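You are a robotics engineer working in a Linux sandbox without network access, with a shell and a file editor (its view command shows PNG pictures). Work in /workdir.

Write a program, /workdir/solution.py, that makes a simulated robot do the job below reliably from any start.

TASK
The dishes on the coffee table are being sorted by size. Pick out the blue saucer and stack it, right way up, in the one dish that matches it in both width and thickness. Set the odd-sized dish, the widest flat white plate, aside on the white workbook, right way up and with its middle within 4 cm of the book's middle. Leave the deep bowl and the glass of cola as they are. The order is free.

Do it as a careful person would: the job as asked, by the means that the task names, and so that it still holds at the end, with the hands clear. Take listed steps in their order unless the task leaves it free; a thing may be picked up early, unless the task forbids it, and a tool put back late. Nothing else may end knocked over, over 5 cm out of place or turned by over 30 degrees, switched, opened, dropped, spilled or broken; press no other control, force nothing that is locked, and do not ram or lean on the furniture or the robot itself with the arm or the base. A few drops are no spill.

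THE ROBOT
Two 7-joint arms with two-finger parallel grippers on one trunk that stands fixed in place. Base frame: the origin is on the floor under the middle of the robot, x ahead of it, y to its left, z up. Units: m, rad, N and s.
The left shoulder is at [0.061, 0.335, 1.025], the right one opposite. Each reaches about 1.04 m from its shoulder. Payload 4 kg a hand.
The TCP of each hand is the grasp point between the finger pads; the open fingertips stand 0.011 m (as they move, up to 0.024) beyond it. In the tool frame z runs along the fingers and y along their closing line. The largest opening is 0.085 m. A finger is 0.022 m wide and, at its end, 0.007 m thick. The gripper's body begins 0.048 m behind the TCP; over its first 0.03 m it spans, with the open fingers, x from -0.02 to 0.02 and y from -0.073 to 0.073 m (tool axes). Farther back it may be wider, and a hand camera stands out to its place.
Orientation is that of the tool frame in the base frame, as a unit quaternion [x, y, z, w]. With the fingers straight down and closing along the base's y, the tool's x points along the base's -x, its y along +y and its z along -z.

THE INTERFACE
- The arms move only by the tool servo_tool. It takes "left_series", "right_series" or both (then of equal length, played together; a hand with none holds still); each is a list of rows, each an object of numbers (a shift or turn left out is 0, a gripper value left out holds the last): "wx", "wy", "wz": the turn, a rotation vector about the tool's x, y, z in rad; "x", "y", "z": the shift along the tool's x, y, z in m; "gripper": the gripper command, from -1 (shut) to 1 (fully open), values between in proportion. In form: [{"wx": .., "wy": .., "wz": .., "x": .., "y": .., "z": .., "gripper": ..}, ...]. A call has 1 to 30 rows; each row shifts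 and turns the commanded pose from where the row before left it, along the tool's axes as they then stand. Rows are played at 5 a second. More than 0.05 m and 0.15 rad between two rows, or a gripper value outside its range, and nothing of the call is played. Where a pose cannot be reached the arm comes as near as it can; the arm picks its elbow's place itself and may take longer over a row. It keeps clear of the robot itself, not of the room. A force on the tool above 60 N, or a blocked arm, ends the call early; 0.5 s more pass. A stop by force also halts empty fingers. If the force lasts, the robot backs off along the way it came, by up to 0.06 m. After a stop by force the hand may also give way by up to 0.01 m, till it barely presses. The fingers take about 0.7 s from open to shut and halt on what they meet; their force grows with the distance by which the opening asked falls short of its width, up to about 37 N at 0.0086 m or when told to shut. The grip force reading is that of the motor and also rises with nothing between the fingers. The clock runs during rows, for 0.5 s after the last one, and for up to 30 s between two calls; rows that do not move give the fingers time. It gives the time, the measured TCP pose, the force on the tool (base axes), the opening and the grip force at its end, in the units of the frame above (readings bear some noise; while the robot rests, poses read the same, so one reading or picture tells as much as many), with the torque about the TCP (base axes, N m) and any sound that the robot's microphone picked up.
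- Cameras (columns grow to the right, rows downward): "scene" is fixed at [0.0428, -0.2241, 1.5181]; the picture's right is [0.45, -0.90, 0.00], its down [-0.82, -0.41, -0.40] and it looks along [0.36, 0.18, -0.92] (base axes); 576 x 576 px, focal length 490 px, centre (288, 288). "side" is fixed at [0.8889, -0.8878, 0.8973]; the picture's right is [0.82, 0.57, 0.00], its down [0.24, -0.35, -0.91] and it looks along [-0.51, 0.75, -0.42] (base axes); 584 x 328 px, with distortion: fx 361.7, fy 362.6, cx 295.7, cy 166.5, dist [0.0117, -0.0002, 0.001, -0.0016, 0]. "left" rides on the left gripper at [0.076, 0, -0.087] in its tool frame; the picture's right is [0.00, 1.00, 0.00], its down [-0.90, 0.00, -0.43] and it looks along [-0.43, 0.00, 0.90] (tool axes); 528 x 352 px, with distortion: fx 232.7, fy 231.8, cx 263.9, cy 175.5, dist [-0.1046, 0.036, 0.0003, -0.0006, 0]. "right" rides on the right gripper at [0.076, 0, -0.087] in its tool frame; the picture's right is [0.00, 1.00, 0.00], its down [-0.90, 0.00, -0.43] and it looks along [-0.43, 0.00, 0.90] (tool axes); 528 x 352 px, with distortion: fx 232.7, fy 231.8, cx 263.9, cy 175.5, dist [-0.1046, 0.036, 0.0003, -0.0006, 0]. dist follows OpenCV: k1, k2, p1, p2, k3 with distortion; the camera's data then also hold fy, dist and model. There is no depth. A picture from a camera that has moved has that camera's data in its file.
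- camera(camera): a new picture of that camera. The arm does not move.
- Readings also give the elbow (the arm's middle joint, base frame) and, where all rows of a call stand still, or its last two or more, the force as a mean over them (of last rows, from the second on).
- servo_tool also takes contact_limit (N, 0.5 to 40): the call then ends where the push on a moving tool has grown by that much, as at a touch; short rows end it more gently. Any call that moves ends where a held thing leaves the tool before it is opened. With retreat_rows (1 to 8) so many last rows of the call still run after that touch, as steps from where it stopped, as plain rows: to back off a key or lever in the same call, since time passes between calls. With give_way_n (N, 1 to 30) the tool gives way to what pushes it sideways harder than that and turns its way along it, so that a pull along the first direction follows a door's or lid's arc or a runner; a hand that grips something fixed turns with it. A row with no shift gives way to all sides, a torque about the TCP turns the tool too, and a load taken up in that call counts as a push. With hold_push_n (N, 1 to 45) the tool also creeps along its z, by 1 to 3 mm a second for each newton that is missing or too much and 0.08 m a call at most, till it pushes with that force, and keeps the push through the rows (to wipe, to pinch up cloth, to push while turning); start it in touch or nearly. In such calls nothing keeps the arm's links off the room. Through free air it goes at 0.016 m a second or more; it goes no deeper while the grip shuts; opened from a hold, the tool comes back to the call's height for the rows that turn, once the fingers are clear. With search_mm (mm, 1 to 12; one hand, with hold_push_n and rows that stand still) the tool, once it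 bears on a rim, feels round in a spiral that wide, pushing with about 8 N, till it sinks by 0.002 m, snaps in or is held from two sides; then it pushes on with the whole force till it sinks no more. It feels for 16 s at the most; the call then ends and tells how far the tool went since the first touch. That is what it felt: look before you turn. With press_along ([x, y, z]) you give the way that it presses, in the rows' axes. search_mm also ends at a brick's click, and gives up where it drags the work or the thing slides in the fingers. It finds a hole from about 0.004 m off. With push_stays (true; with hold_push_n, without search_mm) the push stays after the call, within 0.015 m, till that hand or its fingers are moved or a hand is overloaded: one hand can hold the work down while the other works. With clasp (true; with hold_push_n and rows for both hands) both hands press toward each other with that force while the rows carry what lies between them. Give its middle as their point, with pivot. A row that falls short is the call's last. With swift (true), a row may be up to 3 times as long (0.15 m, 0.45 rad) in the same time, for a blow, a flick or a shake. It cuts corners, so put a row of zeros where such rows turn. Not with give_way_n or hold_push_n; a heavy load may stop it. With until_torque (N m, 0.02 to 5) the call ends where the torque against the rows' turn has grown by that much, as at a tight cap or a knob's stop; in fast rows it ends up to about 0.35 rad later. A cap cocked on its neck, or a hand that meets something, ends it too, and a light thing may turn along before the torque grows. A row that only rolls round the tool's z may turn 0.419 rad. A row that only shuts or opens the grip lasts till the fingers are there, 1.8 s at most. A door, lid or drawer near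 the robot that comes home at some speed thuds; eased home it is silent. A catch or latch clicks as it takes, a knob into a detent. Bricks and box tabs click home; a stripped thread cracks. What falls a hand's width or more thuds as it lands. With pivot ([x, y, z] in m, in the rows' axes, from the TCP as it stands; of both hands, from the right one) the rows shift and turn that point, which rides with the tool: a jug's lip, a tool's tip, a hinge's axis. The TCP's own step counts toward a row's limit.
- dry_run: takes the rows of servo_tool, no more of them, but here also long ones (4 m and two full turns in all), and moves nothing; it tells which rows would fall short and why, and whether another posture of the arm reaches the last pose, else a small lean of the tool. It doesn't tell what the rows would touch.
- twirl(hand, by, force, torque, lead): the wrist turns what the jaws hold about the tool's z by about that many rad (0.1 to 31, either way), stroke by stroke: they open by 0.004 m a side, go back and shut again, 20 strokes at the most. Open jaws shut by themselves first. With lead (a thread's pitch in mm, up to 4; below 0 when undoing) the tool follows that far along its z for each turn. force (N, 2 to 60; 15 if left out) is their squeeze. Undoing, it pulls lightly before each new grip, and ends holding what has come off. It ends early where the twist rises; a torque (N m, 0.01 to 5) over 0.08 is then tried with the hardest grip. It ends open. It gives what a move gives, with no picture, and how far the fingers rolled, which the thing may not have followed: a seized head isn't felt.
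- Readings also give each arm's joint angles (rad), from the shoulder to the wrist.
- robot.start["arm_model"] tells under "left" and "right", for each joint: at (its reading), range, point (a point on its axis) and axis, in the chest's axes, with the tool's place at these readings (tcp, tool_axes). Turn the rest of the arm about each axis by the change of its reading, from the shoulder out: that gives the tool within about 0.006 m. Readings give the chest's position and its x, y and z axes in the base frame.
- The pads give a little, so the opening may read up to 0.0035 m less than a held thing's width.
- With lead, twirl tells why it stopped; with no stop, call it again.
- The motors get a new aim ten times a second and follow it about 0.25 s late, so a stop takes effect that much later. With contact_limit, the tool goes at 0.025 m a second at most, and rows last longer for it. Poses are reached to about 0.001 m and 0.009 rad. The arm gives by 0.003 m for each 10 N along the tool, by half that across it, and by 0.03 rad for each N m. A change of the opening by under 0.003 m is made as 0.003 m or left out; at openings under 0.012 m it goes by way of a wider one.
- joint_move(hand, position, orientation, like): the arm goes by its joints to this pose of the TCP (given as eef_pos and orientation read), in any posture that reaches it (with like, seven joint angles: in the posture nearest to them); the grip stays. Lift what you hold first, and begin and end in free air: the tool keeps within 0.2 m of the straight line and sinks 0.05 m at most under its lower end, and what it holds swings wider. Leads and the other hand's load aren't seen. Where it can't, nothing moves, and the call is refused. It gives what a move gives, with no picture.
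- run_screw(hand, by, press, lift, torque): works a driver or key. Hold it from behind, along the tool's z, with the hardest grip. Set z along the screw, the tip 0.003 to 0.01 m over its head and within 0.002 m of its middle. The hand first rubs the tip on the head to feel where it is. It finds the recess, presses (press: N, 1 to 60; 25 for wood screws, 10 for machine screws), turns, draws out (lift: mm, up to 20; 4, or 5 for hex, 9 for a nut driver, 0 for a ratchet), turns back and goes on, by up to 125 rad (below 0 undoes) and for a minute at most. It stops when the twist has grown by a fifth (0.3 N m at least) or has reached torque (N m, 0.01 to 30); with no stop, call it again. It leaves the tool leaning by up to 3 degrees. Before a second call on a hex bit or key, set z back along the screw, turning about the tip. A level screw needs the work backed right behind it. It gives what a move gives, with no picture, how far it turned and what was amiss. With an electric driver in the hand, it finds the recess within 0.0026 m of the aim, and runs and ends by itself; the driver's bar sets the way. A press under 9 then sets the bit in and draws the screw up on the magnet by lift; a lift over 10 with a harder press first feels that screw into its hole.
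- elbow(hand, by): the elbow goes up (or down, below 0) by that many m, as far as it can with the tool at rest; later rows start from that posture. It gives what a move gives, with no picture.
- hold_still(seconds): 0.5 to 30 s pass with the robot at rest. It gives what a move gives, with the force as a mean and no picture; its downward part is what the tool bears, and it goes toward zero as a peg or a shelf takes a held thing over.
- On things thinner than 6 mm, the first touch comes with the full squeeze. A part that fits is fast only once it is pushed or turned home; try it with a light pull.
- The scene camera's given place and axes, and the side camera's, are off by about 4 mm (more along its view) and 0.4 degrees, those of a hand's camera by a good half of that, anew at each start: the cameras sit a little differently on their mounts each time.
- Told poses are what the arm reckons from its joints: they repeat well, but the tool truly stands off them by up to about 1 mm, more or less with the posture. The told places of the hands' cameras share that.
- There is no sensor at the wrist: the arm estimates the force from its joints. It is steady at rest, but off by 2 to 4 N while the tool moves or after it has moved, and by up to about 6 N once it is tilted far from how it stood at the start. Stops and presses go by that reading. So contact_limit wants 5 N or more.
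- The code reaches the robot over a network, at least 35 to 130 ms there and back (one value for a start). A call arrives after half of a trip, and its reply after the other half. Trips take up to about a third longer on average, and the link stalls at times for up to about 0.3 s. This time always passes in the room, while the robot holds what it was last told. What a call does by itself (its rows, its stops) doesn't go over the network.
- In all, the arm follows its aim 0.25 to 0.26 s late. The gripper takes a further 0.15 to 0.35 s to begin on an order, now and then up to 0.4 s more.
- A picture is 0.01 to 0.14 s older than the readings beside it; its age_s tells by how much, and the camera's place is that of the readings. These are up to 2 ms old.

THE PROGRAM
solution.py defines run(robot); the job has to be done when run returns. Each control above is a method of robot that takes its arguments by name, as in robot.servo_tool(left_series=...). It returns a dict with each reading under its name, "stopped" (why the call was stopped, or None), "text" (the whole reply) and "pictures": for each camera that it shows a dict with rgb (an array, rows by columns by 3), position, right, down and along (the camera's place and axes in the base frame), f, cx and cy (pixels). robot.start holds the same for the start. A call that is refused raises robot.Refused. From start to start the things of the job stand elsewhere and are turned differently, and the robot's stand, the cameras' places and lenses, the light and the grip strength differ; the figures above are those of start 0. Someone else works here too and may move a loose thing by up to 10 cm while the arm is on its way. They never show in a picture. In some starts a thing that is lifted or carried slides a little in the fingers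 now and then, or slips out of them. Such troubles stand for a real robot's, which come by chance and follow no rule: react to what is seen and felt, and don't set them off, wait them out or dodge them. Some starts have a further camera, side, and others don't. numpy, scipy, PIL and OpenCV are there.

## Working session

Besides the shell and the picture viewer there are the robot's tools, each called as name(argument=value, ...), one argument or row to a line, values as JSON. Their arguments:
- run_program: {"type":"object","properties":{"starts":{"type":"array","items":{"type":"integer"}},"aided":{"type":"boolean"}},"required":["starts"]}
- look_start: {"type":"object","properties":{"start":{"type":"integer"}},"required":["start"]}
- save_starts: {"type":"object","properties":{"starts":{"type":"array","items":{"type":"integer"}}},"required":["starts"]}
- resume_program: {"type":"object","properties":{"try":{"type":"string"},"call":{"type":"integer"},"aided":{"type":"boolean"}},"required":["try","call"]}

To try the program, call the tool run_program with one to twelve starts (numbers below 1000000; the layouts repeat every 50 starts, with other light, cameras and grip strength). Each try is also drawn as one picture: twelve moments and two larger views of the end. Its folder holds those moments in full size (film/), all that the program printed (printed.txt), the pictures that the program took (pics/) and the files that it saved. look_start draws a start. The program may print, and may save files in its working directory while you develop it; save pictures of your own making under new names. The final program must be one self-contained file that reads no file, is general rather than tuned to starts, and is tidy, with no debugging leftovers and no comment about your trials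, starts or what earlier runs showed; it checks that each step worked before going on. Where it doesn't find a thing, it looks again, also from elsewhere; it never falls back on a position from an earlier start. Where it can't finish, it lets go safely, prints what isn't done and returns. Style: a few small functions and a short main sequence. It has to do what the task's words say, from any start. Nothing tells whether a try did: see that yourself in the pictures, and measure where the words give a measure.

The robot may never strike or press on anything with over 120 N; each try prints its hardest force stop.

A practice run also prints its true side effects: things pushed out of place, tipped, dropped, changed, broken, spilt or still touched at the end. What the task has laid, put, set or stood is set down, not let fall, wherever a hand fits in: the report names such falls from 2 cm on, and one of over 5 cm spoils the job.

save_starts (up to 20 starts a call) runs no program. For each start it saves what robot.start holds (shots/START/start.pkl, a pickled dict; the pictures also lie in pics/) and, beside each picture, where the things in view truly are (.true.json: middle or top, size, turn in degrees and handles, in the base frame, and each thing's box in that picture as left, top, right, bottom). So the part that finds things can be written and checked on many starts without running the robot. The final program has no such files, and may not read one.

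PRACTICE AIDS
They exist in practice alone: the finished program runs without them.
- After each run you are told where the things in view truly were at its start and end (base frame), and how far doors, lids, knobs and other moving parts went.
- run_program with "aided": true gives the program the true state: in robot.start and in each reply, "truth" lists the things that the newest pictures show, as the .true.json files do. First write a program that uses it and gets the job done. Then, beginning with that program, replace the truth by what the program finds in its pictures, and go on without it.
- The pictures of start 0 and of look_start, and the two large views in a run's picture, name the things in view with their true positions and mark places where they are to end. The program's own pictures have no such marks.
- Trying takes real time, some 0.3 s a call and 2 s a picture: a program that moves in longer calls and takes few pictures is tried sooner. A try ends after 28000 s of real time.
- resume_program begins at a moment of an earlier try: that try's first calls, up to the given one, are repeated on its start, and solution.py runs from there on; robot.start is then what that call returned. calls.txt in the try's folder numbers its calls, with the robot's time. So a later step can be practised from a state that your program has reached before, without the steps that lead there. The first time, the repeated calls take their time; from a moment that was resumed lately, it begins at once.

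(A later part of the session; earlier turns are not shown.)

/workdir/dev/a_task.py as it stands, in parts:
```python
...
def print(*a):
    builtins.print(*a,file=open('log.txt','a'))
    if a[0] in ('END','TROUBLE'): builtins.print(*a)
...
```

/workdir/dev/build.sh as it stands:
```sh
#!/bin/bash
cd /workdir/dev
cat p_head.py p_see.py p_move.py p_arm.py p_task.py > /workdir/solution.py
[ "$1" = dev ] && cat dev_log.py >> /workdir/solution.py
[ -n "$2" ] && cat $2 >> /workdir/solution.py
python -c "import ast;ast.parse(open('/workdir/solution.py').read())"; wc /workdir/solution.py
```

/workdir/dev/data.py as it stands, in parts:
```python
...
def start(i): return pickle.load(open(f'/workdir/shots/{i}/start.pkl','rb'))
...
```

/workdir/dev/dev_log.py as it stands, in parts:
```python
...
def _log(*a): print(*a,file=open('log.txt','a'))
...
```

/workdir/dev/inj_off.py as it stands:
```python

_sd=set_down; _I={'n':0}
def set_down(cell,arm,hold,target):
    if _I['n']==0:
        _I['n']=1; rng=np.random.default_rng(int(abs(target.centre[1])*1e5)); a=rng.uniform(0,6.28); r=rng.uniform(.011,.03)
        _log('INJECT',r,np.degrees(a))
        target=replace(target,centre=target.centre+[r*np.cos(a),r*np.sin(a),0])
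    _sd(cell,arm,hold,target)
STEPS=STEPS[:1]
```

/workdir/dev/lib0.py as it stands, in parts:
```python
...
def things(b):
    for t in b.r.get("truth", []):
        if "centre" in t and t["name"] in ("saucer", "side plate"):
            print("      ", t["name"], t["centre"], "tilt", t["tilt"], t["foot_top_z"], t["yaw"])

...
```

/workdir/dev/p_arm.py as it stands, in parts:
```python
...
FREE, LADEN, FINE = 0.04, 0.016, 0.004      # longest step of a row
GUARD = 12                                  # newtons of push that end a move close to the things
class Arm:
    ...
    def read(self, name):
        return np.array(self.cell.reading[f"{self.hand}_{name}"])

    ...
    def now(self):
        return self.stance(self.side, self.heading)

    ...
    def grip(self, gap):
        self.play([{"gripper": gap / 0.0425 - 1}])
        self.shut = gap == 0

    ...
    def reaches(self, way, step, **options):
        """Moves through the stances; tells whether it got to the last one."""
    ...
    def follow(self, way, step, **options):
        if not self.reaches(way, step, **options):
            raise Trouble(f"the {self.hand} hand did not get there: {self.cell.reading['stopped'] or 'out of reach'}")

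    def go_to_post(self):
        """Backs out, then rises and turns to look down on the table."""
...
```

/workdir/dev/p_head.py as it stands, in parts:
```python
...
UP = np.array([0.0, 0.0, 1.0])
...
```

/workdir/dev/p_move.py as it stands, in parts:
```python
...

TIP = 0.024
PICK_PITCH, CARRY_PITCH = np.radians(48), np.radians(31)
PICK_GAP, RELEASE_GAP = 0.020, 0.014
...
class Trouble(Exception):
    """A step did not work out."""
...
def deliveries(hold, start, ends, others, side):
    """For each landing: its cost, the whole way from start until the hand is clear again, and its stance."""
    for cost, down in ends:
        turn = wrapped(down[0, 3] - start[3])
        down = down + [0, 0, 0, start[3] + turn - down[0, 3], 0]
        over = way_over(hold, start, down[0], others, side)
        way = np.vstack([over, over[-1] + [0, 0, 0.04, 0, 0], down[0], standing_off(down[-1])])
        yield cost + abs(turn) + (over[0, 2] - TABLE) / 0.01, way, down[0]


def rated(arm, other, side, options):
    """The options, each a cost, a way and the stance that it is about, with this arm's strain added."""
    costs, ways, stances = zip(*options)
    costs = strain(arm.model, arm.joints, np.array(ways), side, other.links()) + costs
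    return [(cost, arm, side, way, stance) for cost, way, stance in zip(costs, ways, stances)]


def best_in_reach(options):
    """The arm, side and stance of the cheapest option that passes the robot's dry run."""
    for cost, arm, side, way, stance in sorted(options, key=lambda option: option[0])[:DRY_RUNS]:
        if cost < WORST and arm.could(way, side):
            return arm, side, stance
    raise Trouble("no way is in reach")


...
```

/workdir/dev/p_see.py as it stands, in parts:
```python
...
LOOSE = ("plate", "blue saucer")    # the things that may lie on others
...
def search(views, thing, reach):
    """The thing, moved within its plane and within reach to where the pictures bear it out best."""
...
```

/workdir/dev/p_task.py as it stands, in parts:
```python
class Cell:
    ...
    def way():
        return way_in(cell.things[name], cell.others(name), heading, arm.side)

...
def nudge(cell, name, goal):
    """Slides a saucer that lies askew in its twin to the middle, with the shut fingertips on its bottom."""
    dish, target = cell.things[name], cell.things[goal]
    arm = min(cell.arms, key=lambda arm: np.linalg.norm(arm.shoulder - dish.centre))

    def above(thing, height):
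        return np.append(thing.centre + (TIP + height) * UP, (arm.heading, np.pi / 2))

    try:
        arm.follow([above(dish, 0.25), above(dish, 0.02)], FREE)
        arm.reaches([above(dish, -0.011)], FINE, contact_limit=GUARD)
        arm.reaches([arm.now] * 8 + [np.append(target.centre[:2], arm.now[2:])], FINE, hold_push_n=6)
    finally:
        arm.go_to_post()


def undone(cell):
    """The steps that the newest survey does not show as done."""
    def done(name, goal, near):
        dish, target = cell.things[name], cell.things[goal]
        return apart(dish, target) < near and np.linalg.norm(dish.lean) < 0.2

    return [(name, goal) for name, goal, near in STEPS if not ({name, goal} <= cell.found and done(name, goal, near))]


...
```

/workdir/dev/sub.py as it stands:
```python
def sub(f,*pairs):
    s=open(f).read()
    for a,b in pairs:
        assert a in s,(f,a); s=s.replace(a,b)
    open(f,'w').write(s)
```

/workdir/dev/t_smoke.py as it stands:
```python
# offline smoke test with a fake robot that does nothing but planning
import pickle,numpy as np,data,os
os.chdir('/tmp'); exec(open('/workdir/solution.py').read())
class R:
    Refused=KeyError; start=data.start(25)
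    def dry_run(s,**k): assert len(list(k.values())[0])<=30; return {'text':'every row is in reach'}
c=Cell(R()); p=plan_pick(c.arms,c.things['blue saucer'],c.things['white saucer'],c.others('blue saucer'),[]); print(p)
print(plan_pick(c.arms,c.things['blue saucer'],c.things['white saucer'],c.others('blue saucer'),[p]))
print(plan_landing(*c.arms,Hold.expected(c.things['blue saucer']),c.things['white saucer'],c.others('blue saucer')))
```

run_program(
  starts=[19,75,69,7,8,17],
  aided=true,
)

```text
start 19: the program ran to its end; ended at 68 s after 37 calls; force stops 0; side effects: none; picture: runs/025_start19/film.png
truly, at the start (base frame, m): saucer middle [0.338, -0.03, 0.466], turned -90.0 degrees; saucer top [0.298, 0.359, 0.456], turned 1.0 degrees; side plate middle [0.338, -0.03, 0.46], turned -90.0 degrees; workbook middle [0.388, -0.372, 0.457], turned 25.0 degrees; glass middle [0.599, 0.371, 0.515], turned -90.0 degrees; cereal bowl middle [0.558, 0.13, 0.484], turned -90.0 degrees; saucer middle [0.298, 0.359, 0.46], turned 1.0 degrees; coffee table middle [0.426, -0.02, 0.225], turned -92.0 degrees
truly, at the end (base frame, m): saucer middle [0.299, 0.359, 0.466], turned -89.0 degrees; saucer top [0.298, 0.359, 0.456], turned 1.0 degrees; side plate middle [0.337, -0.03, 0.46], turned -89.0 degrees; workbook middle [0.388, -0.372, 0.457], turned 25.0 degrees; glass middle [0.599, 0.371, 0.515], turned -90.0 degrees; saucer middle [0.298, 0.359, 0.46], turned 1.0 degrees; cereal bowl middle [0.558, 0.13, 0.484], turned -90.0 degrees

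start 75: the program ran to its end; ended at 78 s after 42 calls; force stops 0; side effects: none; picture: runs/025_start75/film.png
truly, at the start (base frame, m): saucer middle [0.372, -0.03, 0.466], turned -90.0 degrees; saucer top [0.395, 0.184, 0.456], turned -161.0 degrees; side plate middle [0.372, -0.03, 0.46], turned -90.0 degrees; workbook middle [0.461, -0.385, 0.457], turned 176.0 degrees; cereal bowl middle [0.592, 0.13, 0.484], turned -90.0 degrees; saucer middle [0.395, 0.184, 0.46], turned -161.0 degrees; coffee table middle [0.46, -0.02, 0.225], turned -92.0 degrees; glass middle [0.633, 0.371, 0.515], turned -90.0 degrees
truly, at the end (base frame, m): saucer middle [0.396, 0.183, 0.466], turned -85.0 degrees; saucer top [0.395, 0.184, 0.456], turned -161.0 degrees; side plate middle [0.372, -0.03, 0.46], turned -90.0 degrees; workbook middle [0.461, -0.385, 0.457], turned 176.0 degrees; glass middle [0.633, 0.371, 0.515], turned -90.0 degrees; saucer middle [0.395, 0.184, 0.46], turned -161.0 degrees; cereal bowl middle [0.592, 0.13, 0.484], turned -90.0 degrees

start 69: the program ran to its end; ended at 113 s after 64 calls; force stops 0; side effects: none; picture: runs/025_start69/film.png
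truly, at the start (base frame, m): saucer middle [0.338, -0.03, 0.466], turned -90.0 degrees; saucer top [0.298, 0.359, 0.456], turned 1.0 degrees; side plate middle [0.338, -0.03, 0.46], turned -90.0 degrees; workbook middle [0.388, -0.372, 0.457], turned 25.0 degrees; cereal bowl middle [0.558, 0.13, 0.484], turned -90.0 degrees; glass middle [0.599, 0.371, 0.515], turned -90.0 degrees; saucer middle [0.298, 0.359, 0.46], turned 1.0 degrees; coffee table middle [0.426, -0.02, 0.225], turned -92.0 degrees
truly, at the end (base frame, m): saucer middle [0.296, 0.355, 0.466], turned -100.0 degrees; saucer top [0.298, 0.359, 0.456], turned 0.0 degrees; side plate middle [0.338, -0.03, 0.46], turned -90.0 degrees; workbook middle [0.388, -0.372, 0.457], turned 25.0 degrees; glass middle [0.599, 0.371, 0.515], turned -90.0 degrees; saucer middle [0.298, 0.359, 0.46], turned 0.0 degrees; cereal bowl middle [0.558, 0.13, 0.484], turned -90.0 degrees
Trouble: the left hand did not get there: out of reach.
Trouble: the left hand did not get there: out of reach.
Trouble: the left hand did not get there: out of reach.
Trouble: the left hand did not get there: out of reach.

start 7: the program ran to its end; ended at 69 s after 37 calls; force stops 0; side effects: none; picture: runs/025_start7/film.png
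truly, at the start (base frame, m): saucer middle [0.49, -0.03, 0.466], turned -90.0 degrees; saucer top [0.49, 0.307, 0.456], turned 158.0 degrees; side plate middle [0.49, -0.03, 0.46], turned -90.0 degrees; workbook middle [0.633, -0.36, 0.457], turned -5.0 degrees; saucer middle [0.49, 0.307, 0.46], turned 158.0 degrees; coffee table middle [0.578, -0.02, 0.225], turned -92.0 degrees; cereal bowl middle [0.71, 0.13, 0.484], turned -90.0 degrees; glass middle [0.751, 0.371, 0.515], turned -90.0 degrees
truly, at the end (base frame, m): saucer middle [0.484, 0.306, 0.467], turned -96.0 degrees; saucer top [0.49, 0.307, 0.456], turned 158.0 degrees; side plate middle [0.49, -0.03, 0.46], turned -90.0 degrees; workbook middle [0.633, -0.36, 0.457], turned -5.0 degrees; saucer middle [0.49, 0.307, 0.46], turned 158.0 degrees; glass middle [0.751, 0.371, 0.515], turned -90.0 degrees

start 8: the program ran to its end; ended at 81 s after 44 calls; force stops 0; side effects: none; picture: runs/025_start8/film.png
truly, at the start (base frame, m): saucer middle [0.55, -0.093, 0.466], turned -90.0 degrees; saucer top [0.555, 0.33, 0.456], turned 4.0 degrees; side plate middle [0.55, -0.093, 0.46], turned -90.0 degrees; workbook middle [0.579, -0.42, 0.457], turned -176.0 degrees; saucer middle [0.555, 0.33, 0.46], turned 4.0 degrees; glass middle [0.811, 0.308, 0.515], turned -90.0 degrees; cereal bowl middle [0.77, 0.067, 0.484], turned -90.0 degrees; coffee table middle [0.638, -0.083, 0.225], turned -92.0 degrees
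truly, at the end (base frame, m): saucer middle [0.556, 0.33, 0.466], turned -89.0 degrees; saucer top [0.556, 0.329, 0.456], turned 2.0 degrees; side plate middle [0.55, -0.093, 0.46], turned -90.0 degrees; workbook middle [0.579, -0.42, 0.457], turned -176.0 degrees; saucer middle [0.556, 0.329, 0.46], turned 2.0 degrees; glass middle [0.811, 0.308, 0.515], turned -90.0 degrees

start 17: the program ran to its end; ended at 82 s after 44 calls; force stops 0; side effects: none; picture: runs/025_start17/film.png
truly, at the start (base frame, m): saucer middle [0.323, 0.02, 0.466], turned -90.0 degrees; saucer top [0.422, 0.416, 0.456], turned -171.0 degrees; side plate middle [0.323, 0.02, 0.46], turned -90.0 degrees; workbook middle [0.345, -0.252, 0.457], turned -173.0 degrees; cereal bowl middle [0.543, 0.18, 0.484], turned -90.0 degrees; glass middle [0.584, 0.421, 0.515], turned -90.0 degrees; saucer middle [0.422, 0.416, 0.46], turned -171.0 degrees; coffee table middle [0.411, 0.03, 0.225], turned -92.0 degrees
truly, at the end (base frame, m): saucer middle [0.423, 0.416, 0.466], turned -112.0 degrees; saucer top [0.421, 0.416, 0.456], turned -172.0 degrees; side plate middle [0.323, 0.02, 0.46], turned -90.0 degrees; workbook middle [0.345, -0.252, 0.457], turned -173.0 degrees; glass middle [0.584, 0.421, 0.515], turned -90.0 degrees; saucer middle [0.421, 0.416, 0.46], turned -172.0 degrees; cereal bowl middle [0.543, 0.18, 0.484], turned -90.0 degrees
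```

```bash
cd /workdir/dev; cat > picks.sh <<'E'
for d in /workdir/runs/$1_*/; do awk -v d=$(basename $d) '/contact_limit.: 12/{prev2=prev; prev=$0} /rows G/ && prev ~ /p 4[78]/ {split(prev2,c," gap "); split(prev,a," gap "); split($0,b," gap "); getline n; split(n,e," gap "); print d, substr(c[2],1,24),"|",substr(a[2],1,24), "|", substr(b[2],1,24), "|", substr(e[2],1,7); prev=""}' $d/log.txt; done
E
bash picks.sh 025; grep -H -B1 -A1 "INJECT\|hold_push" /workdir/runs/025_*/log.txt | grep -v "workbook  " | cut -d/ -f4- | sed 's/.log.txt//' | cut -c1-190
```

```text
025_start17 0.0198 f [-1. -2. -1.]   | 0.0198 f [-1. -5. -2.]   | 0.0093 f [-0. -6.  5.]   | 0.0032 
025_start19 0.0195 f [ 0. -2.  3.]   | 0.0203 f [-2. -3.  5.]   | 0.0115 f [-0. -1.  6.]   | 0.0032 
025_start69 0.0201 f [ 1. -1.  2.]   | 0.0201 f [-1. -3.  0.]   | 0.0105 f [-0. -2.  4.]   | 0.0031 
025_start7 0.0199 f [ 0. -2.  0.]   | 0.0199 f [ 0. -2.  1.]   | 0.0092 f [-1. -1.  7.]   | 0.0023 
025_start75 0.02 f [-2. -1. -3.]   | 0.02 f [-2. -2. -3.]   [ | 0.0096 f [-3.  0.  1.]   | 0.0028 
025_start8 0.0199 f [ 2. -2. -4.]   | 0.0199 f [ 1. -3. -4.]   | 0.0091 f [-0. -2.  2.]   | 0.0029 
025_start17:INJECT 0.027330022513701653 141.56379195809475
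025_start17-    53.5 right 16 rows  {'contact_limit': 12} at [0.383  0.3652 0.497 ] h 75 p 31 gap 0.0032 f [ 0. -3.  1.]   [saucer [0.403 0.438 0.476] tilt 7] [saucer [0.42  0.416 0.462] til
--
025_start17-    75.7 left 8 rows  {'contact_limit': 12} at [0.4068 0.4177 0.4938] h 90 p 90 gap 0.0 f [-2. -1.  1.]  
025_start17:    78.7 left 12 rows  {'hold_push_n': 6} at [0.42   0.4143 0.4864] h 90 p 90 gap 0.0 f [-4.  1.  4.]   [saucer [0.423 0.416 0.466] tilt 0]
025_start17-    81.6 left 12 rows   at [0.4199 0.3409 0.8493] h 90 p 90 gap 0.0 f [-1. -0. -0.]  
--
025_start19:INJECT 0.019277325019969663 85.04834281959874
025_start19-    53.5 right 13 rows  {'contact_limit': 12} at [0.2995 0.3049 0.4978] h 90 p 30 gap 0.0029 f [ 0. -0. -0.]   [saucer [0.299 0.382 0.474] tilt 6] [saucer [0.298 0.36  0.463] til
--
025_start69:INJECT 0.029274532050947898 129.56788095139785
025_start69-    55.4 right 17 rows  {'contact_limit': 12} at [0.279  0.312  0.4971] h 90 p 31 gap 0.0031 f [-1. -2.  1.]   [saucer [0.279 0.386 0.475] tilt 8] [saucer [0.297 0.361 0.465] til
--
025_start69-   106.3 left 8 rows  {'contact_limit': 12} at [0.2899 0.3411 0.4925] h 90 p 90 gap 0.0 f [-0.  1.  1.]  
025_start69:   109.5 left 13 rows  {'hold_push_n': 6} at [0.2977 0.3584 0.4864] h 90 p 90 gap 0.0 f [-1.  1.  1.]   [saucer [0.296 0.355 0.466] tilt 0]
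025_start69-   112.9 left 14 rows   at [0.4204 0.3087 0.8501] h 90 p 90 gap 0.0 f [-0.  1.  1.]  
--
025_start7:INJECT 0.017858113590990526 108.97156735330643
025_start7-    53.6 right 14 rows  {'contact_limit': 12} at [0.4502 0.2595 0.4961] h 60 p 31 gap 0.0023 f [-1. -1.  1.]   [saucer [0.487 0.326 0.475] tilt 7]
--
025_start75:INJECT 0.014174649690147464 32.23111728802633
025_start75-    51.7 right 11 rows  {'contact_limit': 12} at [0.4271 0.1197 0.4992] h 105 p 31 gap 0.0024 f [-2.  1. -4.]   [saucer [0.405 0.194 0.475] tilt 9]
--
025_start75-    71.1 left 8 rows  {'contact_limit': 12} at [0.4091 0.1806 0.4907] h 90 p 90 gap 0.0 f [2. 0. 1.]  
025_start75:    73.9 left 11 rows  {'hold_push_n': 6} at [0.3978 0.1823 0.486 ] h 90 p 90 gap 0.0 f [ 4. -1. -1.]   [saucer [0.396 0.183 0.466] tilt 0] [saucer [0.395 0.184 0.46 ] tilt 0]
025_start75-    77.5 left 14 rows   at [0.4183 0.3129 0.8495] h 90 p 90 gap 0.0 f [ 1. -2.  0.]  
--
025_start8:INJECT 0.013352048304016165 5.767578663598166
025_start8-    52.8 right 13 rows  {'contact_limit': 12} at [0.5322 0.2721 0.4961] h 60 p 31 gap 0.0029 f [ 2. -2. -5.]   [saucer [0.57  0.335 0.474] tilt 8]
--
025_start8-    74.9 left 8 rows  {'contact_limit': 12} at [0.5599 0.3183 0.4923] h 90 p 90 gap 0.0 f [ 2. -2. -1.]  
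025_start8:    77.7 left 11 rows  {'hold_push_n': 6} at [0.5565 0.3288 0.4861] h 90 p 90 gap 0.0 f [ 1. -2.  5.]   [saucer [0.556 0.33  0.466] tilt 0]
025_start8-    80.7 left 12 rows   at [0.5505 0.2737 0.8479] h 90 p 90 gap 0.0 f [ 0. -1.  0.]  
```

```bash
cd /workdir/dev; grep -v "^      " /workdir/runs/025_start69/log.txt | sed -n '/LOOK 4/,$p' | cut -c1-150; grep -A1 "LOOK [4-9]" /workdir/runs/025_start69/log.txt | grep blue
```

```text
LOOK 4 t=69 held=None
    76.3 left 11 rows   at [0.2911 0.3406 0.7338] h 90 p 90 gap 0.0 f [-1.  0.  1.]  
    78.3 left 7 rows   at [0.4209 0.3105 0.8492] h 90 p 90 gap 0.0 f [-2. -0.  0.]  
LOOK 5 t=78 held=None
    82.9 left 11 rows   at [0.2911 0.3415 0.7532] h 90 p 90 gap 0.0 f [-0.  1.  2.]  
    84.9 left 7 rows   at [0.4197 0.31   0.8496] h 90 p 90 gap 0.0 f [-0.  1.  1.]  
LOOK 6 t=85 held=None
    89.5 left 11 rows   at [0.2906 0.3399 0.7529] h 90 p 90 gap 0.0 f [1. 2. 2.]  
    91.5 left 7 rows   at [0.4203 0.3103 0.8499] h 90 p 90 gap 0.0 f [-1.  1.  0.]  
LOOK 7 t=92 held=None
    96.1 left 11 rows   at [0.2914 0.3411 0.7435] h 90 p 90 gap 0.0 f [1. 2. 1.]  
    98.2 left 7 rows   at [0.4207 0.3099 0.8487] h 90 p 90 gap 0.0 f [-1.  2.  0.]  
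LOOK 8 t=98 held=None
   104.0 left 11 rows   at [0.2881 0.3403 0.5231] h 90 p 90 gap 0.0 f [-1.  0.  1.]  
   106.3 left 8 rows  {'contact_limit': 12} at [0.2899 0.3411 0.4925] h 90 p 90 gap 0.0 f [-0.  1.  1.]  
   109.5 left 13 rows  {'hold_push_n': 6} at [0.2977 0.3584 0.4864] h 90 p 90 gap 0.0 f [-1.  1.  1.]   [saucer [0.296 0.355 0.466] tilt 0]
   112.9 left 14 rows   at [0.4204 0.3087 0.8501] h 90 p 90 gap 0.0 f [-0.  1.  1.]  
LOOK 9 t=113 held=None
      blue saucer  1.52 [0.2881 0.34   0.4689] tilt 6  err [ 0.1 -2.  -0.1] true tilt 6
      blue saucer  1.54 [0.2882 0.3398 0.469 ] tilt 6  err [ 0.2 -2.2 -0. ] true tilt 6
      blue saucer  1.54 [0.2881 0.34   0.469 ] tilt 6  err [ 0.1 -2.  -0. ] true tilt 6
      blue saucer  1.54 [0.2886 0.3402 0.4689] tilt 6  err [ 0.6 -1.8 -0.1] true tilt 6
      blue saucer  1.52 [0.2885 0.3401 0.469 ] tilt 6  err [ 0.5 -1.9 -0. ] true tilt 6
      blue saucer  1.64 [0.2963 0.3538 0.4663] tilt 1  err [ 0.3 -1.2  0.3] true tilt 0
```

```bash
cd /workdir/dev; python - <<'E'
from sub import sub
s=open('p_move.py').read().rstrip('\n')+'''


def plan_nudge(arms, dish):
    """The arm and the upright stance that put the shut fingertips just over the dish's bottom."""
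    options = []
    for arm, other in (arms, arms[::-1]):
        turns = np.radians(np.arange(-90, 91, 30))
        stances = [np.append(dish.centre + (TIP - 0.011) * UP, (arm.heading + turn, np.pi / 2)) for turn in turns]
        options += rated(arm, other, arm.side, [
            (abs(turn) + 10 * np.linalg.norm(arm.post - dish.centre),
             np.vstack([np.linspace(arm.now, stance + 0.26 * RISE, 4), stance + 0.13 * RISE, stance]), stance)
            for turn, stance in zip(turns, stances)])
    return best_in_reach(options)[::2]
'''
open('p_move.py','w').write(s)
sub('p_move.py',('TIP = 0.024\n','RISE = np.array([0, 0, 1, 0, 0])\nTIP = 0.024                     # how far the fingertips stand beyond the TCP\n'),
('over[-1] + [0, 0, 0.04, 0, 0]','over[-1] + 0.04 * RISE'))
s=open('p_task.py').read()
a=s.index('    dish, target = cell.things[name], cell.things[goal]\n    arm = min('); b=s.index('def undone')
s=s[:a]+'''    arm, stance = plan_nudge(cell.arms, cell.things[name])
    try:
        arm.follow([stance + 0.26 * RISE, stance + 0.03 * RISE], FREE)
        arm.reaches([stance], FINE, contact_limit=GUARD)
        arm.reaches([arm.now] * 8 + [np.append(cell.things[goal].centre[:2], arm.now[2:])], FINE, hold_push_n=6)
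    finally:
        arm.go_to_post()


'''+s[b:]
open('p_task.py','w').write(s)
E
./build.sh dev inj_off.py; cat >> t_smoke.py <<'E'
print(plan_nudge(c.arms,c.things['white saucer']))
E
python t_smoke.py
```

```text
  944  5618 46525 /workdir/solution.py
(<__main__.Arm object at 0x7fad0cff2490>, 1, np.float64(1.5707963267948966))
(<__main__.Arm object at 0x7fad0cff2490>, 1, np.float64(1.5707963267948966))
[0.35858258 0.12257144 0.49902719 1.04719755 0.54105207]
(<__main__.Arm object at 0x7fad0d48b620>, array([0.39393586, 0.18380512, 0.48299311, 1.57079633, 1.57079633]))
```

```bash
cd /workdir/dev; cat > inj_drop.py <<'E'

_follow=Arm.follow; _D=set()
def _f(self,way,step,**o):
    if step==LADEN and self.holding and len(way)==15:
        name=min(LOOSE,key=lambda n:-self.cell.things[n].centre[2])
        if name not in _D:
            _D.add(name); rng=np.random.default_rng(int(abs(way[0][0])*1e6)+SEED); k=rng.integers(3,14)
            _log('INJECT drop',name,k/14)
            _follow(self,way[:k+1],step); self.grip(0.03); self.reaches([self.now-[.035*np.cos(self.now[3]),.035*np.sin(self.now[3]),0,0,0]],FREE); self.grip(0)
            raise Trouble('injected drop')
    _follow(self,way,step,**o)
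Arm.follow=_f
SEED=0
E
./build.sh dev inj_drop.py
cat > ends.py <<'E'
import sys,glob,re,json,numpy as np
for d in sorted(glob.glob(f'/workdir/runs/{sys.argv[1]}_*'),key=lambda d:int(re.search(r'start(\d+)',d).group(1))):
    print(d.split('/')[-1],[l.strip() for l in open(d+'/log.txt') if l.startswith(('INJECT','PLAN'))])
E
```

```text
  948  5636 46762 /workdir/solution.py
```

run_program(
  starts=[69,1,3,6,9,11,13,14],
  aided=true,
)

```text
start 69: the program ran to its end; ended at 192 s after 98 calls; force stops 0; side effects: none; picture: runs/026_start69/film.png
truly, at the start (base frame, m): saucer middle [0.338, -0.03, 0.466], turned -90.0 degrees; saucer top [0.298, 0.359, 0.456], turned 1.0 degrees; side plate middle [0.338, -0.03, 0.46], turned -90.0 degrees; workbook middle [0.388, -0.372, 0.457], turned 25.0 degrees; cereal bowl middle [0.558, 0.13, 0.484], turned -90.0 degrees; glass middle [0.599, 0.371, 0.515], turned -90.0 degrees; saucer middle [0.298, 0.359, 0.46], turned 1.0 degrees; coffee table middle [0.426, -0.02, 0.225], turned -92.0 degrees
truly, at the end (base frame, m): saucer middle [0.298, 0.355, 0.466], turned -89.0 degrees; saucer top [0.298, 0.359, 0.456], turned 1.0 degrees; side plate middle [0.388, -0.377, 0.474], turned -86.0 degrees; workbook middle [0.388, -0.372, 0.457], turned 25.0 degrees; glass middle [0.599, 0.371, 0.515], turned -90.0 degrees; saucer middle [0.298, 0.359, 0.46], turned 1.0 degrees; cereal bowl middle [0.558, 0.13, 0.484], turned -90.0 degrees
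Trouble: injected drop.
Trouble: injected drop.

start 1: the program ran to its end; ended at 203 s after 112 calls; force stops 0; side effects: none; picture: runs/026_start1/film.png
truly, at the start (base frame, m): saucer middle [0.561, 0.02, 0.466], turned -90.0 degrees; saucer top [0.519, 0.236, 0.456], turned -54.0 degrees; side plate middle [0.561, 0.02, 0.46], turned -90.0 degrees; workbook middle [0.731, -0.342, 0.457], turned 177.0 degrees; saucer middle [0.519, 0.236, 0.46], turned -54.0 degrees; cereal bowl middle [0.781, 0.18, 0.484], turned -90.0 degrees; coffee table middle [0.649, 0.03, 0.225], turned -92.0 degrees; glass middle [0.822, 0.421, 0.515], turned -90.0 degrees
truly, at the end (base frame, m): saucer middle [0.516, 0.229, 0.467], turned -114.0 degrees; saucer top [0.517, 0.236, 0.456], turned -50.0 degrees; side plate middle [0.738, -0.342, 0.474], turned -92.0 degrees; workbook middle [0.731, -0.342, 0.457], turned 177.0 degrees; saucer middle [0.517, 0.236, 0.46], turned -50.0 degrees; glass middle [0.822, 0.421, 0.515], turned -90.0 degrees
Trouble: injected drop.
Trouble: injected drop.

start 3: the program ran to its end; ended at 211 s after 119 calls; force stops 0; side effects: workbook was pushed out of place; picture: runs/026_start3/film.png
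truly, at the start (base frame, m): saucer middle [0.377, -0.03, 0.466], turned -90.0 degrees; saucer top [0.349, 0.307, 0.456], turned 149.0 degrees; side plate middle [0.377, -0.03, 0.46], turned -90.0 degrees; workbook middle [0.543, -0.367, 0.457], turned 120.0 degrees; cereal bowl middle [0.597, 0.13, 0.484], turned -90.0 degrees; glass middle [0.638, 0.371, 0.515], turned -90.0 degrees; saucer middle [0.349, 0.307, 0.46], turned 149.0 degrees; coffee table middle [0.465, -0.02, 0.225], turned -92.0 degrees
truly, at the end (base frame, m): saucer middle [0.351, 0.302, 0.466], turned -91.0 degrees; saucer top [0.349, 0.306, 0.456], turned 148.0 degrees; side plate middle [0.593, -0.467, 0.474], turned -70.0 degrees; workbook middle [0.591, -0.464, 0.457], turned 115.0 degrees; saucer middle [0.349, 0.306, 0.46], turned 148.0 degrees; glass middle [0.638, 0.371, 0.515], turned -90.0 degrees
Trouble: injected drop.
Trouble: injected drop.

start 6: the program ran to its end; ended at 264 s after 143 calls; force stops 0; side effects: none; picture: runs/026_start6/film.png
truly, at the start (base frame, m): saucer middle [0.55, 0.134, 0.466], turned -90.0 degrees; saucer top [0.521, 0.514, 0.456], turned 155.0 degrees; side plate middle [0.55, 0.134, 0.46], turned -90.0 degrees; workbook middle [0.671, -0.195, 0.457], turned -169.0 degrees; saucer middle [0.521, 0.514, 0.46], turned 155.0 degrees; coffee table middle [0.638, 0.144, 0.225], turned -92.0 degrees; cereal bowl middle [0.77, 0.294, 0.484], turned -90.0 degrees
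truly, at the end (base frame, m): saucer middle [0.525, 0.515, 0.466], turned -52.0 degrees; saucer top [0.522, 0.515, 0.456], turned 154.0 degrees; side plate middle [0.675, -0.195, 0.474], turned -144.0 degrees; workbook middle [0.671, -0.195, 0.457], turned -169.0 degrees; saucer middle [0.522, 0.515, 0.46], turned 154.0 degrees; cereal bowl middle [0.77, 0.294, 0.484], turned -90.0 degrees; glass middle [0.811, 0.535, 0.515], turned -90.0 degrees
Trouble: injected drop.
Trouble: injected drop.
Trouble: the plate slipped out.

start 9: the program ran to its end; ended at 224 s after 121 calls; force stops 0; side effects: none; picture: runs/026_start9/film.png
truly, at the start (base frame, m): saucer middle [0.557, -0.08, 0.466], turned -90.0 degrees; saucer top [0.567, 0.137, 0.456], turned -38.0 degrees; side plate middle [0.557, -0.08, 0.46], turned -90.0 degrees; workbook middle [0.582, -0.384, 0.457], turned 161.0 degrees; saucer middle [0.567, 0.137, 0.46], turned -38.0 degrees; cereal bowl middle [0.777, 0.08, 0.484], turned -90.0 degrees; coffee table middle [0.645, -0.07, 0.225], turned -92.0 degrees
truly, at the end (base frame, m): saucer middle [0.567, 0.134, 0.466], turned -75.0 degrees; saucer top [0.566, 0.137, 0.456], turned -37.0 degrees; side plate middle [0.585, -0.387, 0.474], turned -93.0 degrees; workbook middle [0.582, -0.384, 0.457], turned 161.0 degrees; glass middle [0.818, 0.321, 0.515], turned -90.0 degrees
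Trouble: injected drop.
Trouble: injected drop.
Trouble: the left hand did not get there: out of reach.

start 11: the program ran to its end; ended at 224 s after 117 calls; force stops 0; side effects: none; picture: runs/026_start11/film.png
truly, at the start (base frame, m): saucer middle [0.559, -0.08, 0.466], turned -90.0 degrees; saucer top [0.599, 0.281, 0.456], turned 83.0 degrees; side plate middle [0.559, -0.08, 0.46], turned -90.0 degrees; workbook middle [0.656, -0.359, 0.457], turned -12.0 degrees; saucer middle [0.599, 0.281, 0.46], turned 83.0 degrees; cereal bowl middle [0.779, 0.08, 0.484], turned -90.0 degrees; coffee table middle [0.647, -0.07, 0.225], turned -92.0 degrees; glass middle [0.82, 0.321, 0.515], turned -90.0 degrees
truly, at the end (base frame, m): saucer middle [0.599, 0.28, 0.467], turned -68.0 degrees; saucer top [0.602, 0.286, 0.456], turned 76.0 degrees; side plate middle [0.659, -0.362, 0.474], turned -64.0 degrees; workbook middle [0.656, -0.359, 0.457], turned -12.0 degrees; saucer middle [0.602, 0.286, 0.46], turned 76.0 degrees; glass middle [0.82, 0.321, 0.515], turned -90.0 degrees
Trouble: injected drop.
Trouble: injected drop.

start 13: the program ran to its end; ended at 222 s after 121 calls; force stops 0; side effects: none; picture: runs/026_start13/film.png
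truly, at the start (base frame, m): saucer middle [0.531, -0.03, 0.466], turned -90.0 degrees; saucer top [0.537, 0.235, 0.456], turned -87.0 degrees; side plate middle [0.531, -0.03, 0.46], turned -90.0 degrees; workbook middle [0.621, -0.375, 0.457], turned 151.0 degrees; saucer middle [0.537, 0.235, 0.46], turned -87.0 degrees; cereal bowl middle [0.751, 0.13, 0.484], turned -90.0 degrees; coffee table middle [0.619, -0.02, 0.225], turned -92.0 degrees; glass middle [0.792, 0.371, 0.515], turned -90.0 degrees
truly, at the end (base frame, m): saucer middle [0.539, 0.232, 0.466], turned -87.0 degrees; saucer top [0.536, 0.232, 0.456], turned -84.0 degrees; side plate middle [0.621, -0.38, 0.474], turned -86.0 degrees; workbook middle [0.621, -0.375, 0.457], turned 151.0 degrees; saucer middle [0.536, 0.232, 0.46], turned -84.0 degrees; glass middle [0.792, 0.371, 0.515], turned -90.0 degrees
Trouble: injected drop.
Trouble: injected drop.

start 14: the program ran to its end; ended at 218 s after 114 calls; force stops 0; side effects: none; picture: runs/026_start14/film.png
truly, at the start (base frame, m): saucer middle [0.5, 0.136, 0.466], turned -90.0 degrees; saucer top [0.503, 0.35, 0.456], turned -113.0 degrees; side plate middle [0.5, 0.136, 0.46], turned -90.0 degrees; workbook middle [0.637, -0.186, 0.457], turned 22.0 degrees; saucer middle [0.503, 0.35, 0.46], turned -113.0 degrees; coffee table middle [0.588, 0.146, 0.225], turned -92.0 degrees; cereal bowl middle [0.72, 0.296, 0.484], turned -90.0 degrees
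truly, at the end (base frame, m): saucer middle [0.501, 0.346, 0.466], turned -74.0 degrees; saucer top [0.503, 0.35, 0.456], turned -112.0 degrees; side plate middle [0.641, -0.188, 0.474], turned -137.0 degrees; workbook middle [0.637, -0.186, 0.457], turned 22.0 degrees; saucer middle [0.503, 0.35, 0.46], turned -112.0 degrees; cereal bowl middle [0.72, 0.296, 0.484], turned -90.0 degrees; glass middle [0.761, 0.537, 0.515], turned -90.0 degrees
Trouble: injected drop.
Trouble: injected drop.
```

```bash
cd /workdir/dev; sed -n '/INJECT drop plate/,$p' /workdir/runs/026_start3/log.txt | grep -v "^      \(bl\|bo\|wh\)" | cut -c1-250 | head -50
```

```text
INJECT drop plate 0.21428571428571427
   137.9 left 7 rows   at [ 0.385  -0.0197  0.5244] h -72 p 31 gap 0.0043 f [-1.  0. -5.]   [plate [ 0.417 -0.115  0.501] tilt 8]
   139.3 left 1 rows G  at [ 0.3853 -0.0193  0.5244] h -72 p 31 gap 0.0304 f [-2.  0. -2.]   [plate [ 0.416 -0.113  0.473] tilt 15]
   140.1 left 1 rows   at [0.3751 0.0143 0.525 ] h -72 p 31 gap 0.03 f [-2. -1. -1.]   [plate [ 0.414 -0.109  0.46 ] tilt 0]
   141.5 left 1 rows G  at [0.375  0.0142 0.5247] h -72 p 31 gap 0.0 f [-2. -2. -1.]  
   142.9 left 4 rows   at [0.3689 0.0324 0.5699] h -72 p 31 gap 0.0 f [-0. -2. -1.]  
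   147.8 left 20 rows   at [0.4183 0.3133 0.8504] h -90 p 90 gap 0.0 f [ 0. -0. -1.]  
LOOK 10 t=148 held=None
      plate        3.00 [ 0.4154 -0.1081  0.46  ] tilt 0  err [1.4 0.9 0. ] true tilt 0
      workbook     1.49 [ 0.544 -0.366  0.457] tilt 0  err [1. 1. 0.] true tilt 0
DRY left -1 30 [-90. -75. -75.] True
PLAN plate ('left', -1, -75)
   154.4 left 1 rows G  at [0.4186 0.3128 0.8497] h -90 p 90 gap 0.0199 f [ 0. -0. -1.]  
   159.0 left 20 rows   at [0.3736 0.0474 0.5604] h -75 p 49 gap 0.0199 f [-1.  1. -1.]  
LOOK 11 t=159 held=None
      plate        2.71 [ 0.4156 -0.1082  0.46  ] tilt 0  err [1.6 0.8 0. ] true tilt 0
      workbook     2.11 [ 0.5441 -0.366   0.457 ] tilt 0  err [1.1 1.  0. ] true tilt 0
   164.8 left 13 rows  {'contact_limit': 12} at [0.3792 0.0251 0.5163] h -75 p 48 gap 0.0199 f [-2. -1. -0.]  
   169.4 left 20 rows  {'contact_limit': 12} at [ 0.3901 -0.0131  0.4807] h -75 p 48 gap 0.0199 f [-1.  1. -1.]  
   171.4 left 7 rows  {'contact_limit': 12} at [ 0.3934 -0.0261  0.4784] h -75 p 49 gap 0.0199 f [-1.  2. -1.]   [plate [ 0.416 -0.116  0.46 ] tilt 0]
   172.6 left 1 rows G  at [ 0.394  -0.0266  0.4803] h -75 p 47 gap 0.0086 f [-1.  2.  1.]   [plate [ 0.418 -0.12   0.462] tilt 2]
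   176.4 left 15 rows   at [ 0.3937 -0.0263  0.5087] h -75 p 32 gap 0.0039 f [-2.  0. -5.]   [plate [ 0.419 -0.122  0.484] tilt 9]
LOOK 12 t=176 held=plate
      plate        1.80 [ 0.42   -0.1219  0.484 ] tilt 9  err [1.  0.1 0. ] true tilt 9
      workbook     1.82 [ 0.5442 -0.3659  0.457 ] tilt 0  err [ 1.2  1.1 -0. ] true tilt 0
DRY left -1 18 [-75. -65. -60.] True
   183.5 left 20 rows   at [ 0.4628 -0.2002  0.5248] h -65 p 31 gap 0.0039 f [-3. -0. -4.]   [plate [ 0.505 -0.292  0.503] tilt 7] [workbook [ 0.591 -0.464  0.457] tilt 0]
   185.9 left 9 rows   at [ 0.495  -0.2834  0.5225] h -60 p 31 gap 0.0039 f [-2.  0. -4.]   [plate [ 0.544 -0.371  0.5  ] tilt 7]
LOOK 13 t=186 held=plate
      plate        0.99 [ 0.5445 -0.3701  0.5015] tilt 6  err [-0.5  0.9  1.5] true tilt 7
      workbook     0.74 [ 0.592  -0.4628  0.457 ] tilt 0  err [1.  1.2 0. ] true tilt 0
DRY left -1 18 [-60. -60. -60.] True
   191.9 left 15 rows   at [ 0.5448 -0.3792  0.5203] h -60 p 31 gap 0.0039 f [-3. -0. -4.]   [plate [ 0.595 -0.467  0.498] tilt 7]
LOOK 14 t=192 held=plate
      plate        0.77 [ 0.5963 -0.4667  0.4982] tilt 8  err [ 1.3 -0.7  0.2] true tilt 7
      workbook     0.61 [ 0.5921 -0.4633  0.457 ] tilt 0  err [1.1 0.7 0. ] true tilt 0
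   196.6 left 9 rows  {'contact_limit': 12} at [ 0.5427 -0.3791  0.4921] h -60 p 30 gap 0.0039 f [-2.  1. -1.]   [plate [ 0.593 -0.467  0.476] tilt 3]
   197.7 left 1 rows G  at [ 0.5431 -0.3792  0.4917] h -60 p 31 gap 0.014 f [-2.  0. -0.]   [plate [ 0.593 -0.467  0.474] tilt 0]
   200.9 left 13 rows   at [ 0.5226 -0.3455  0.4927] h -60 p 31 gap 0.014 f [-1. -2. -1.]  
   202.3 left 4 rows   at [ 0.5123 -0.3274  0.5377] h -60 p 31 gap 0.014 f [-1. -1. -2.]  
   207.1 left 20 rows   at [0.4311 0.1519 0.7956] h -80 p 90 gap 0.014 f [-1. -1. -0.]  
   209.0 left 6 rows   at [0.4191 0.313  0.8511] h -90 p 90 gap 0.014 f [-1. -1. -2.]  
   210.2 left 1 rows G  at [0.4194 0.3127 0.8508] h -90 p 90 gap 0.0 f [-1.  0. -1.]  
LOOK 15 t=210 held=None
      plate        0.61 [ 0.5945 -0.4665  0.474 ] tilt 0  err [1.5 0.5 0. ] true tilt 0
      workbook     1.03 [ 0.5925 -0.4626  0.457 ] tilt 0  err [1.5 1.4 0. ] true tilt 0
```

```bash
cd /workdir/dev; sed -n '/INJECT drop plate/,$p' /workdir/runs/026_start6/log.txt | grep -v "^      \(bl\|bo\|wh\)" | cut -c1-230 | sed -n 8,36p; echo;  grep -v "^      " /workdir/runs/026_start9/log.txt | grep -B3 -A7 "PLAN.*left" | cut -c1-170 | head -50
```

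```text
LOOK 11 t=167 held=None
      plate        3.00 [0.5805 0.0525 0.46  ] tilt 0  err [1.5 0.5 0. ] true tilt 0
      workbook     1.95 [ 0.6731 -0.1937  0.457 ] tilt 0  err [2.1 1.3 0. ] true tilt 0
DRY right 1 30 [ 90.  20. -15.] True
PLAN plate ('right', 1, 30)
   173.7 right 1 rows G  at [ 0.5519 -0.2498  0.8499] h 90 p 90 gap 0.0202 f [-1. -1. -0.]  
   178.5 right 20 rows   at [ 0.4421 -0.0263  0.562 ] h 30 p 48 gap 0.0202 f [-1. -2. -0.]  
LOOK 12 t=178 held=None
      plate        2.69 [0.5818 0.052  0.46  ] tilt 0  err [ 2.8 -0.   0. ] true tilt 0
      workbook     1.33 [ 0.674  -0.1945  0.457 ] tilt 0  err [3.  0.5 0. ] true tilt 0
   184.2 right 13 rows  {'contact_limit': 12} at [ 0.4622 -0.018   0.5168] h 30 p 48 gap 0.0202 f [-2. -1.  1.]   [plate [0.551 0.119 0.46 ] tilt 0]
   188.8 right 20 rows  {'contact_limit': 12} at [0.4961 0.003  0.4804] h 30 p 48 gap 0.0202 f [-2. -1.  1.]  
   190.7 right 7 rows  {'contact_limit': 12} at [0.5081 0.0093 0.4802] h 30 p 48 gap 0.0202 f [-3. -2.  4.]   [plate [0.55  0.121 0.46 ] tilt 0]
   192.1 right 1 rows G  at [0.5096 0.0111 0.4819] h 30 p 48 gap 0.0014 f [-2. -1.  5.]   [plate [0.554 0.118 0.465] tilt 6]
   195.7 right 15 rows   at [0.5085 0.0093 0.5079] h 30 p 31 gap 0.0 f [-2. -0. -2.]   [plate [0.554 0.116 0.469] tilt 10]
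LOOK 13 t=196 held=plate
      plate        2.30 [0.5571 0.1166 0.4702] tilt 10  err [3.1 0.6 1.2] true tilt 10
      workbook     1.32 [ 0.674  -0.1945  0.457 ] tilt 0  err [3.  0.5 0. ] true tilt 0
   199.2 right 4 rows   at [0.4989 0.0047 0.5341] h 30 p 31 gap 0.0 f [-2. -2. -0.] stopped in row 3 (right hand): the held thing left the tool; the commanded pose is now the measured one  [plate [0.553 0.114 0.46 ] tilt 0]
   204.4 right 20 rows   at [ 0.5517 -0.2507  0.8496] h 90 p 90 gap 0.0 f [-1. -1. -0.]  
LOOK 14 t=204 held=None
      plate        3.00 [0.5556 0.114  0.46  ] tilt 0  err [2.6 0.  0. ] true tilt 0
      workbook     1.95 [ 0.674  -0.1947  0.457 ] tilt 0  err [3.  0.3 0. ] true tilt 0
DRY right 1 30 [ 90.  32. -15.] True
PLAN plate ('right', 1, 45)
   210.3 right 1 rows G  at [ 0.5515 -0.2508  0.8493] h 90 p 90 gap 0.0202 f [-1. -1. -0.]  
   215.1 right 20 rows   at [0.4421 0.002  0.5623] h 45 p 48 gap 0.0202 f [-1.  0.  0.]  
LOOK 15 t=215 held=None
      plate        2.71 [0.5563 0.1142 0.46  ] tilt 0  err [3.3 0.2 0. ] true tilt 0

    66.6 left 14 rows   at [0.5533 0.2826 0.849 ] h 90 p 90 gap 0.0 f [ 0. -1. -1.]  
LOOK 4 t=67 held=None
DRY left -1 30 [-90. -45. -45.] True
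PLAN plate ('left', -1, -45)
    72.3 left 1 rows G  at [0.5533 0.2813 0.8488] h -90 p 90 gap 0.0201 f [ 1. -0. -1.]  
    77.1 left 20 rows   at [0.444  0.0313 0.562 ] h -45 p 48 gap 0.0201 f [ 0. -0.  0.]  
LOOK 5 t=77 held=None
    82.8 left 13 rows  {'contact_limit': 12} at [0.4588 0.0189 0.5165] h -45 p 48 gap 0.0201 f [ 2. -1. -2.]  
    87.4 left 20 rows  {'contact_limit': 12} at [ 0.488  -0.0112  0.4807] h -45 p 48 gap 0.0201 f [ 1.  0. -1.]  
    89.3 left 7 rows  {'contact_limit': 12} at [ 0.4969 -0.0197  0.4788] h -45 p 48 gap 0.0201 f [ 0. -0. -2.]   [plate [ 0.563 -0.087  0.46 ] tilt 0]
    90.7 left 1 rows G  at [ 0.4991 -0.0211  0.4828] h -45 p 46 gap 0.0077 f [-0.  1.  2.]   [plate [ 0.567 -0.091  0.463] tilt 3]
--
   121.9 left 1 rows G  at [0.5548 0.2826 0.8492] h -90 p 90 gap 0.0 f [ 1. -1. -1.]  
LOOK 7 t=122 held=None
DRY left -1 30 [-90. -72. -60.] True
PLAN plate ('left', -1, -75)
   128.2 left 1 rows G  at [0.5548 0.2825 0.8492] h -90 p 90 gap 0.0201 f [ 1. -1. -0.]  
   132.9 left 20 rows   at [ 0.5199 -0.1735  0.5758] h -75 p 48 gap 0.0201 f [ 1. -1.  0.]  
LOOK 8 t=133 held=None
   138.5 left 13 rows  {'contact_limit': 12} at [ 0.528  -0.1918  0.5306] h -75 p 48 gap 0.0201 f [ 2. -1.  0.]  
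   143.1 left 20 rows  {'contact_limit': 12} at [ 0.5389 -0.2312  0.4922] h -75 p 48 gap 0.0201 f [-0. -0. -0.]  
   145.1 left 7 rows  {'contact_limit': 12} at [ 0.5415 -0.2445  0.4915] h -75 p 48 gap 0.0201 f [1. 0. 1.]   [plate [ 0.565 -0.335  0.474] tilt 0]
   146.4 left 1 rows G  at [ 0.5437 -0.2466  0.4979] h -76 p 46 gap 0.0084 f [-1.  1.  5.]   [plate [ 0.567 -0.34   0.477] tilt 4]
--
   164.8 left 1 rows G  at [0.5533 0.2818 0.8491] h -90 p 90 gap 0.0 f [2. 0. 0.]  
LOOK 9 t=165 held=None
DRY left -1 30 [-90. -60. -60.] True
PLAN plate ('left', -1, -60)
   171.6 left 1 rows G  at [0.5534 0.2818 0.8491] h -90 p 90 gap 0.0201 f [2. 0. 0.]  
   176.3 left 20 rows   at [ 0.4807 -0.1836  0.5746] h -60 p 48 gap 0.0201 f [ 1. -1. -0.]  
LOOK 10 t=176 held=None
   181.9 left 13 rows  {'contact_limit': 12} at [ 0.4923 -0.2015  0.532 ] h -60 p 48 gap 0.0201 f [-0. -1. -1.]  
   186.5 left 20 rows  {'contact_limit': 12} at [ 0.5123 -0.2351  0.4931] h -60 p 48 gap 0.0201 f [ 1. -1.  0.]  
   188.7 left 8 rows  {'contact_limit': 12} at [ 0.5199 -0.248   0.4923] h -60 p 48 gap 0.0201 f [ 1.  0. -1.]   [plate [ 0.566 -0.329  0.474] tilt 0]
   190.0 left 1 rows G  at [ 0.5226 -0.2509  0.4985] h -60 p 46 gap 0.0077 f [-1. -1.  4.]   [plate [ 0.571 -0.335  0.477] tilt 4]
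```

```bash
cd /workdir/dev; grep -n " 17[6-9]\.\| 18[0-5]\." /workdir/runs/026_start3/calls.txt; cat /workdir/runs/026_start3/printed.txt; ls /workdir/runs/026_start3 /workdir/runs/026_start3/film
```

```text
95:95 176.4 s servo_tool
96:96 176.5 s camera
97:97 176.6 s camera
98:98 176.7 s camera
99:99 178.9 s dry_run
100:100 183.5 s servo_tool
101:101 185.9 s servo_tool
Trouble: injected drop.
Trouble: injected drop.
/workdir/runs/026_start3:
calls.txt
film
film.png
log.txt
look00.pkl
look01.pkl
look02.pkl
look03.pkl
look04.pkl
look05.pkl
look06.pkl
look07.pkl
look08.pkl
look09.pkl
look10.pkl
look11.pkl
look12.pkl
look13.pkl
look14.pkl
look15.pkl
pics
printed.txt
solution.py

/workdir/runs/026_start3/film:
00_0s.png
01_21s.png
02_33s.png
03_52s.png
04_68s.png
05_86s.png
06_104s.png
07_126s.png
08_142s.png
09_169s.png
10_186s.png
11_211s.png
```

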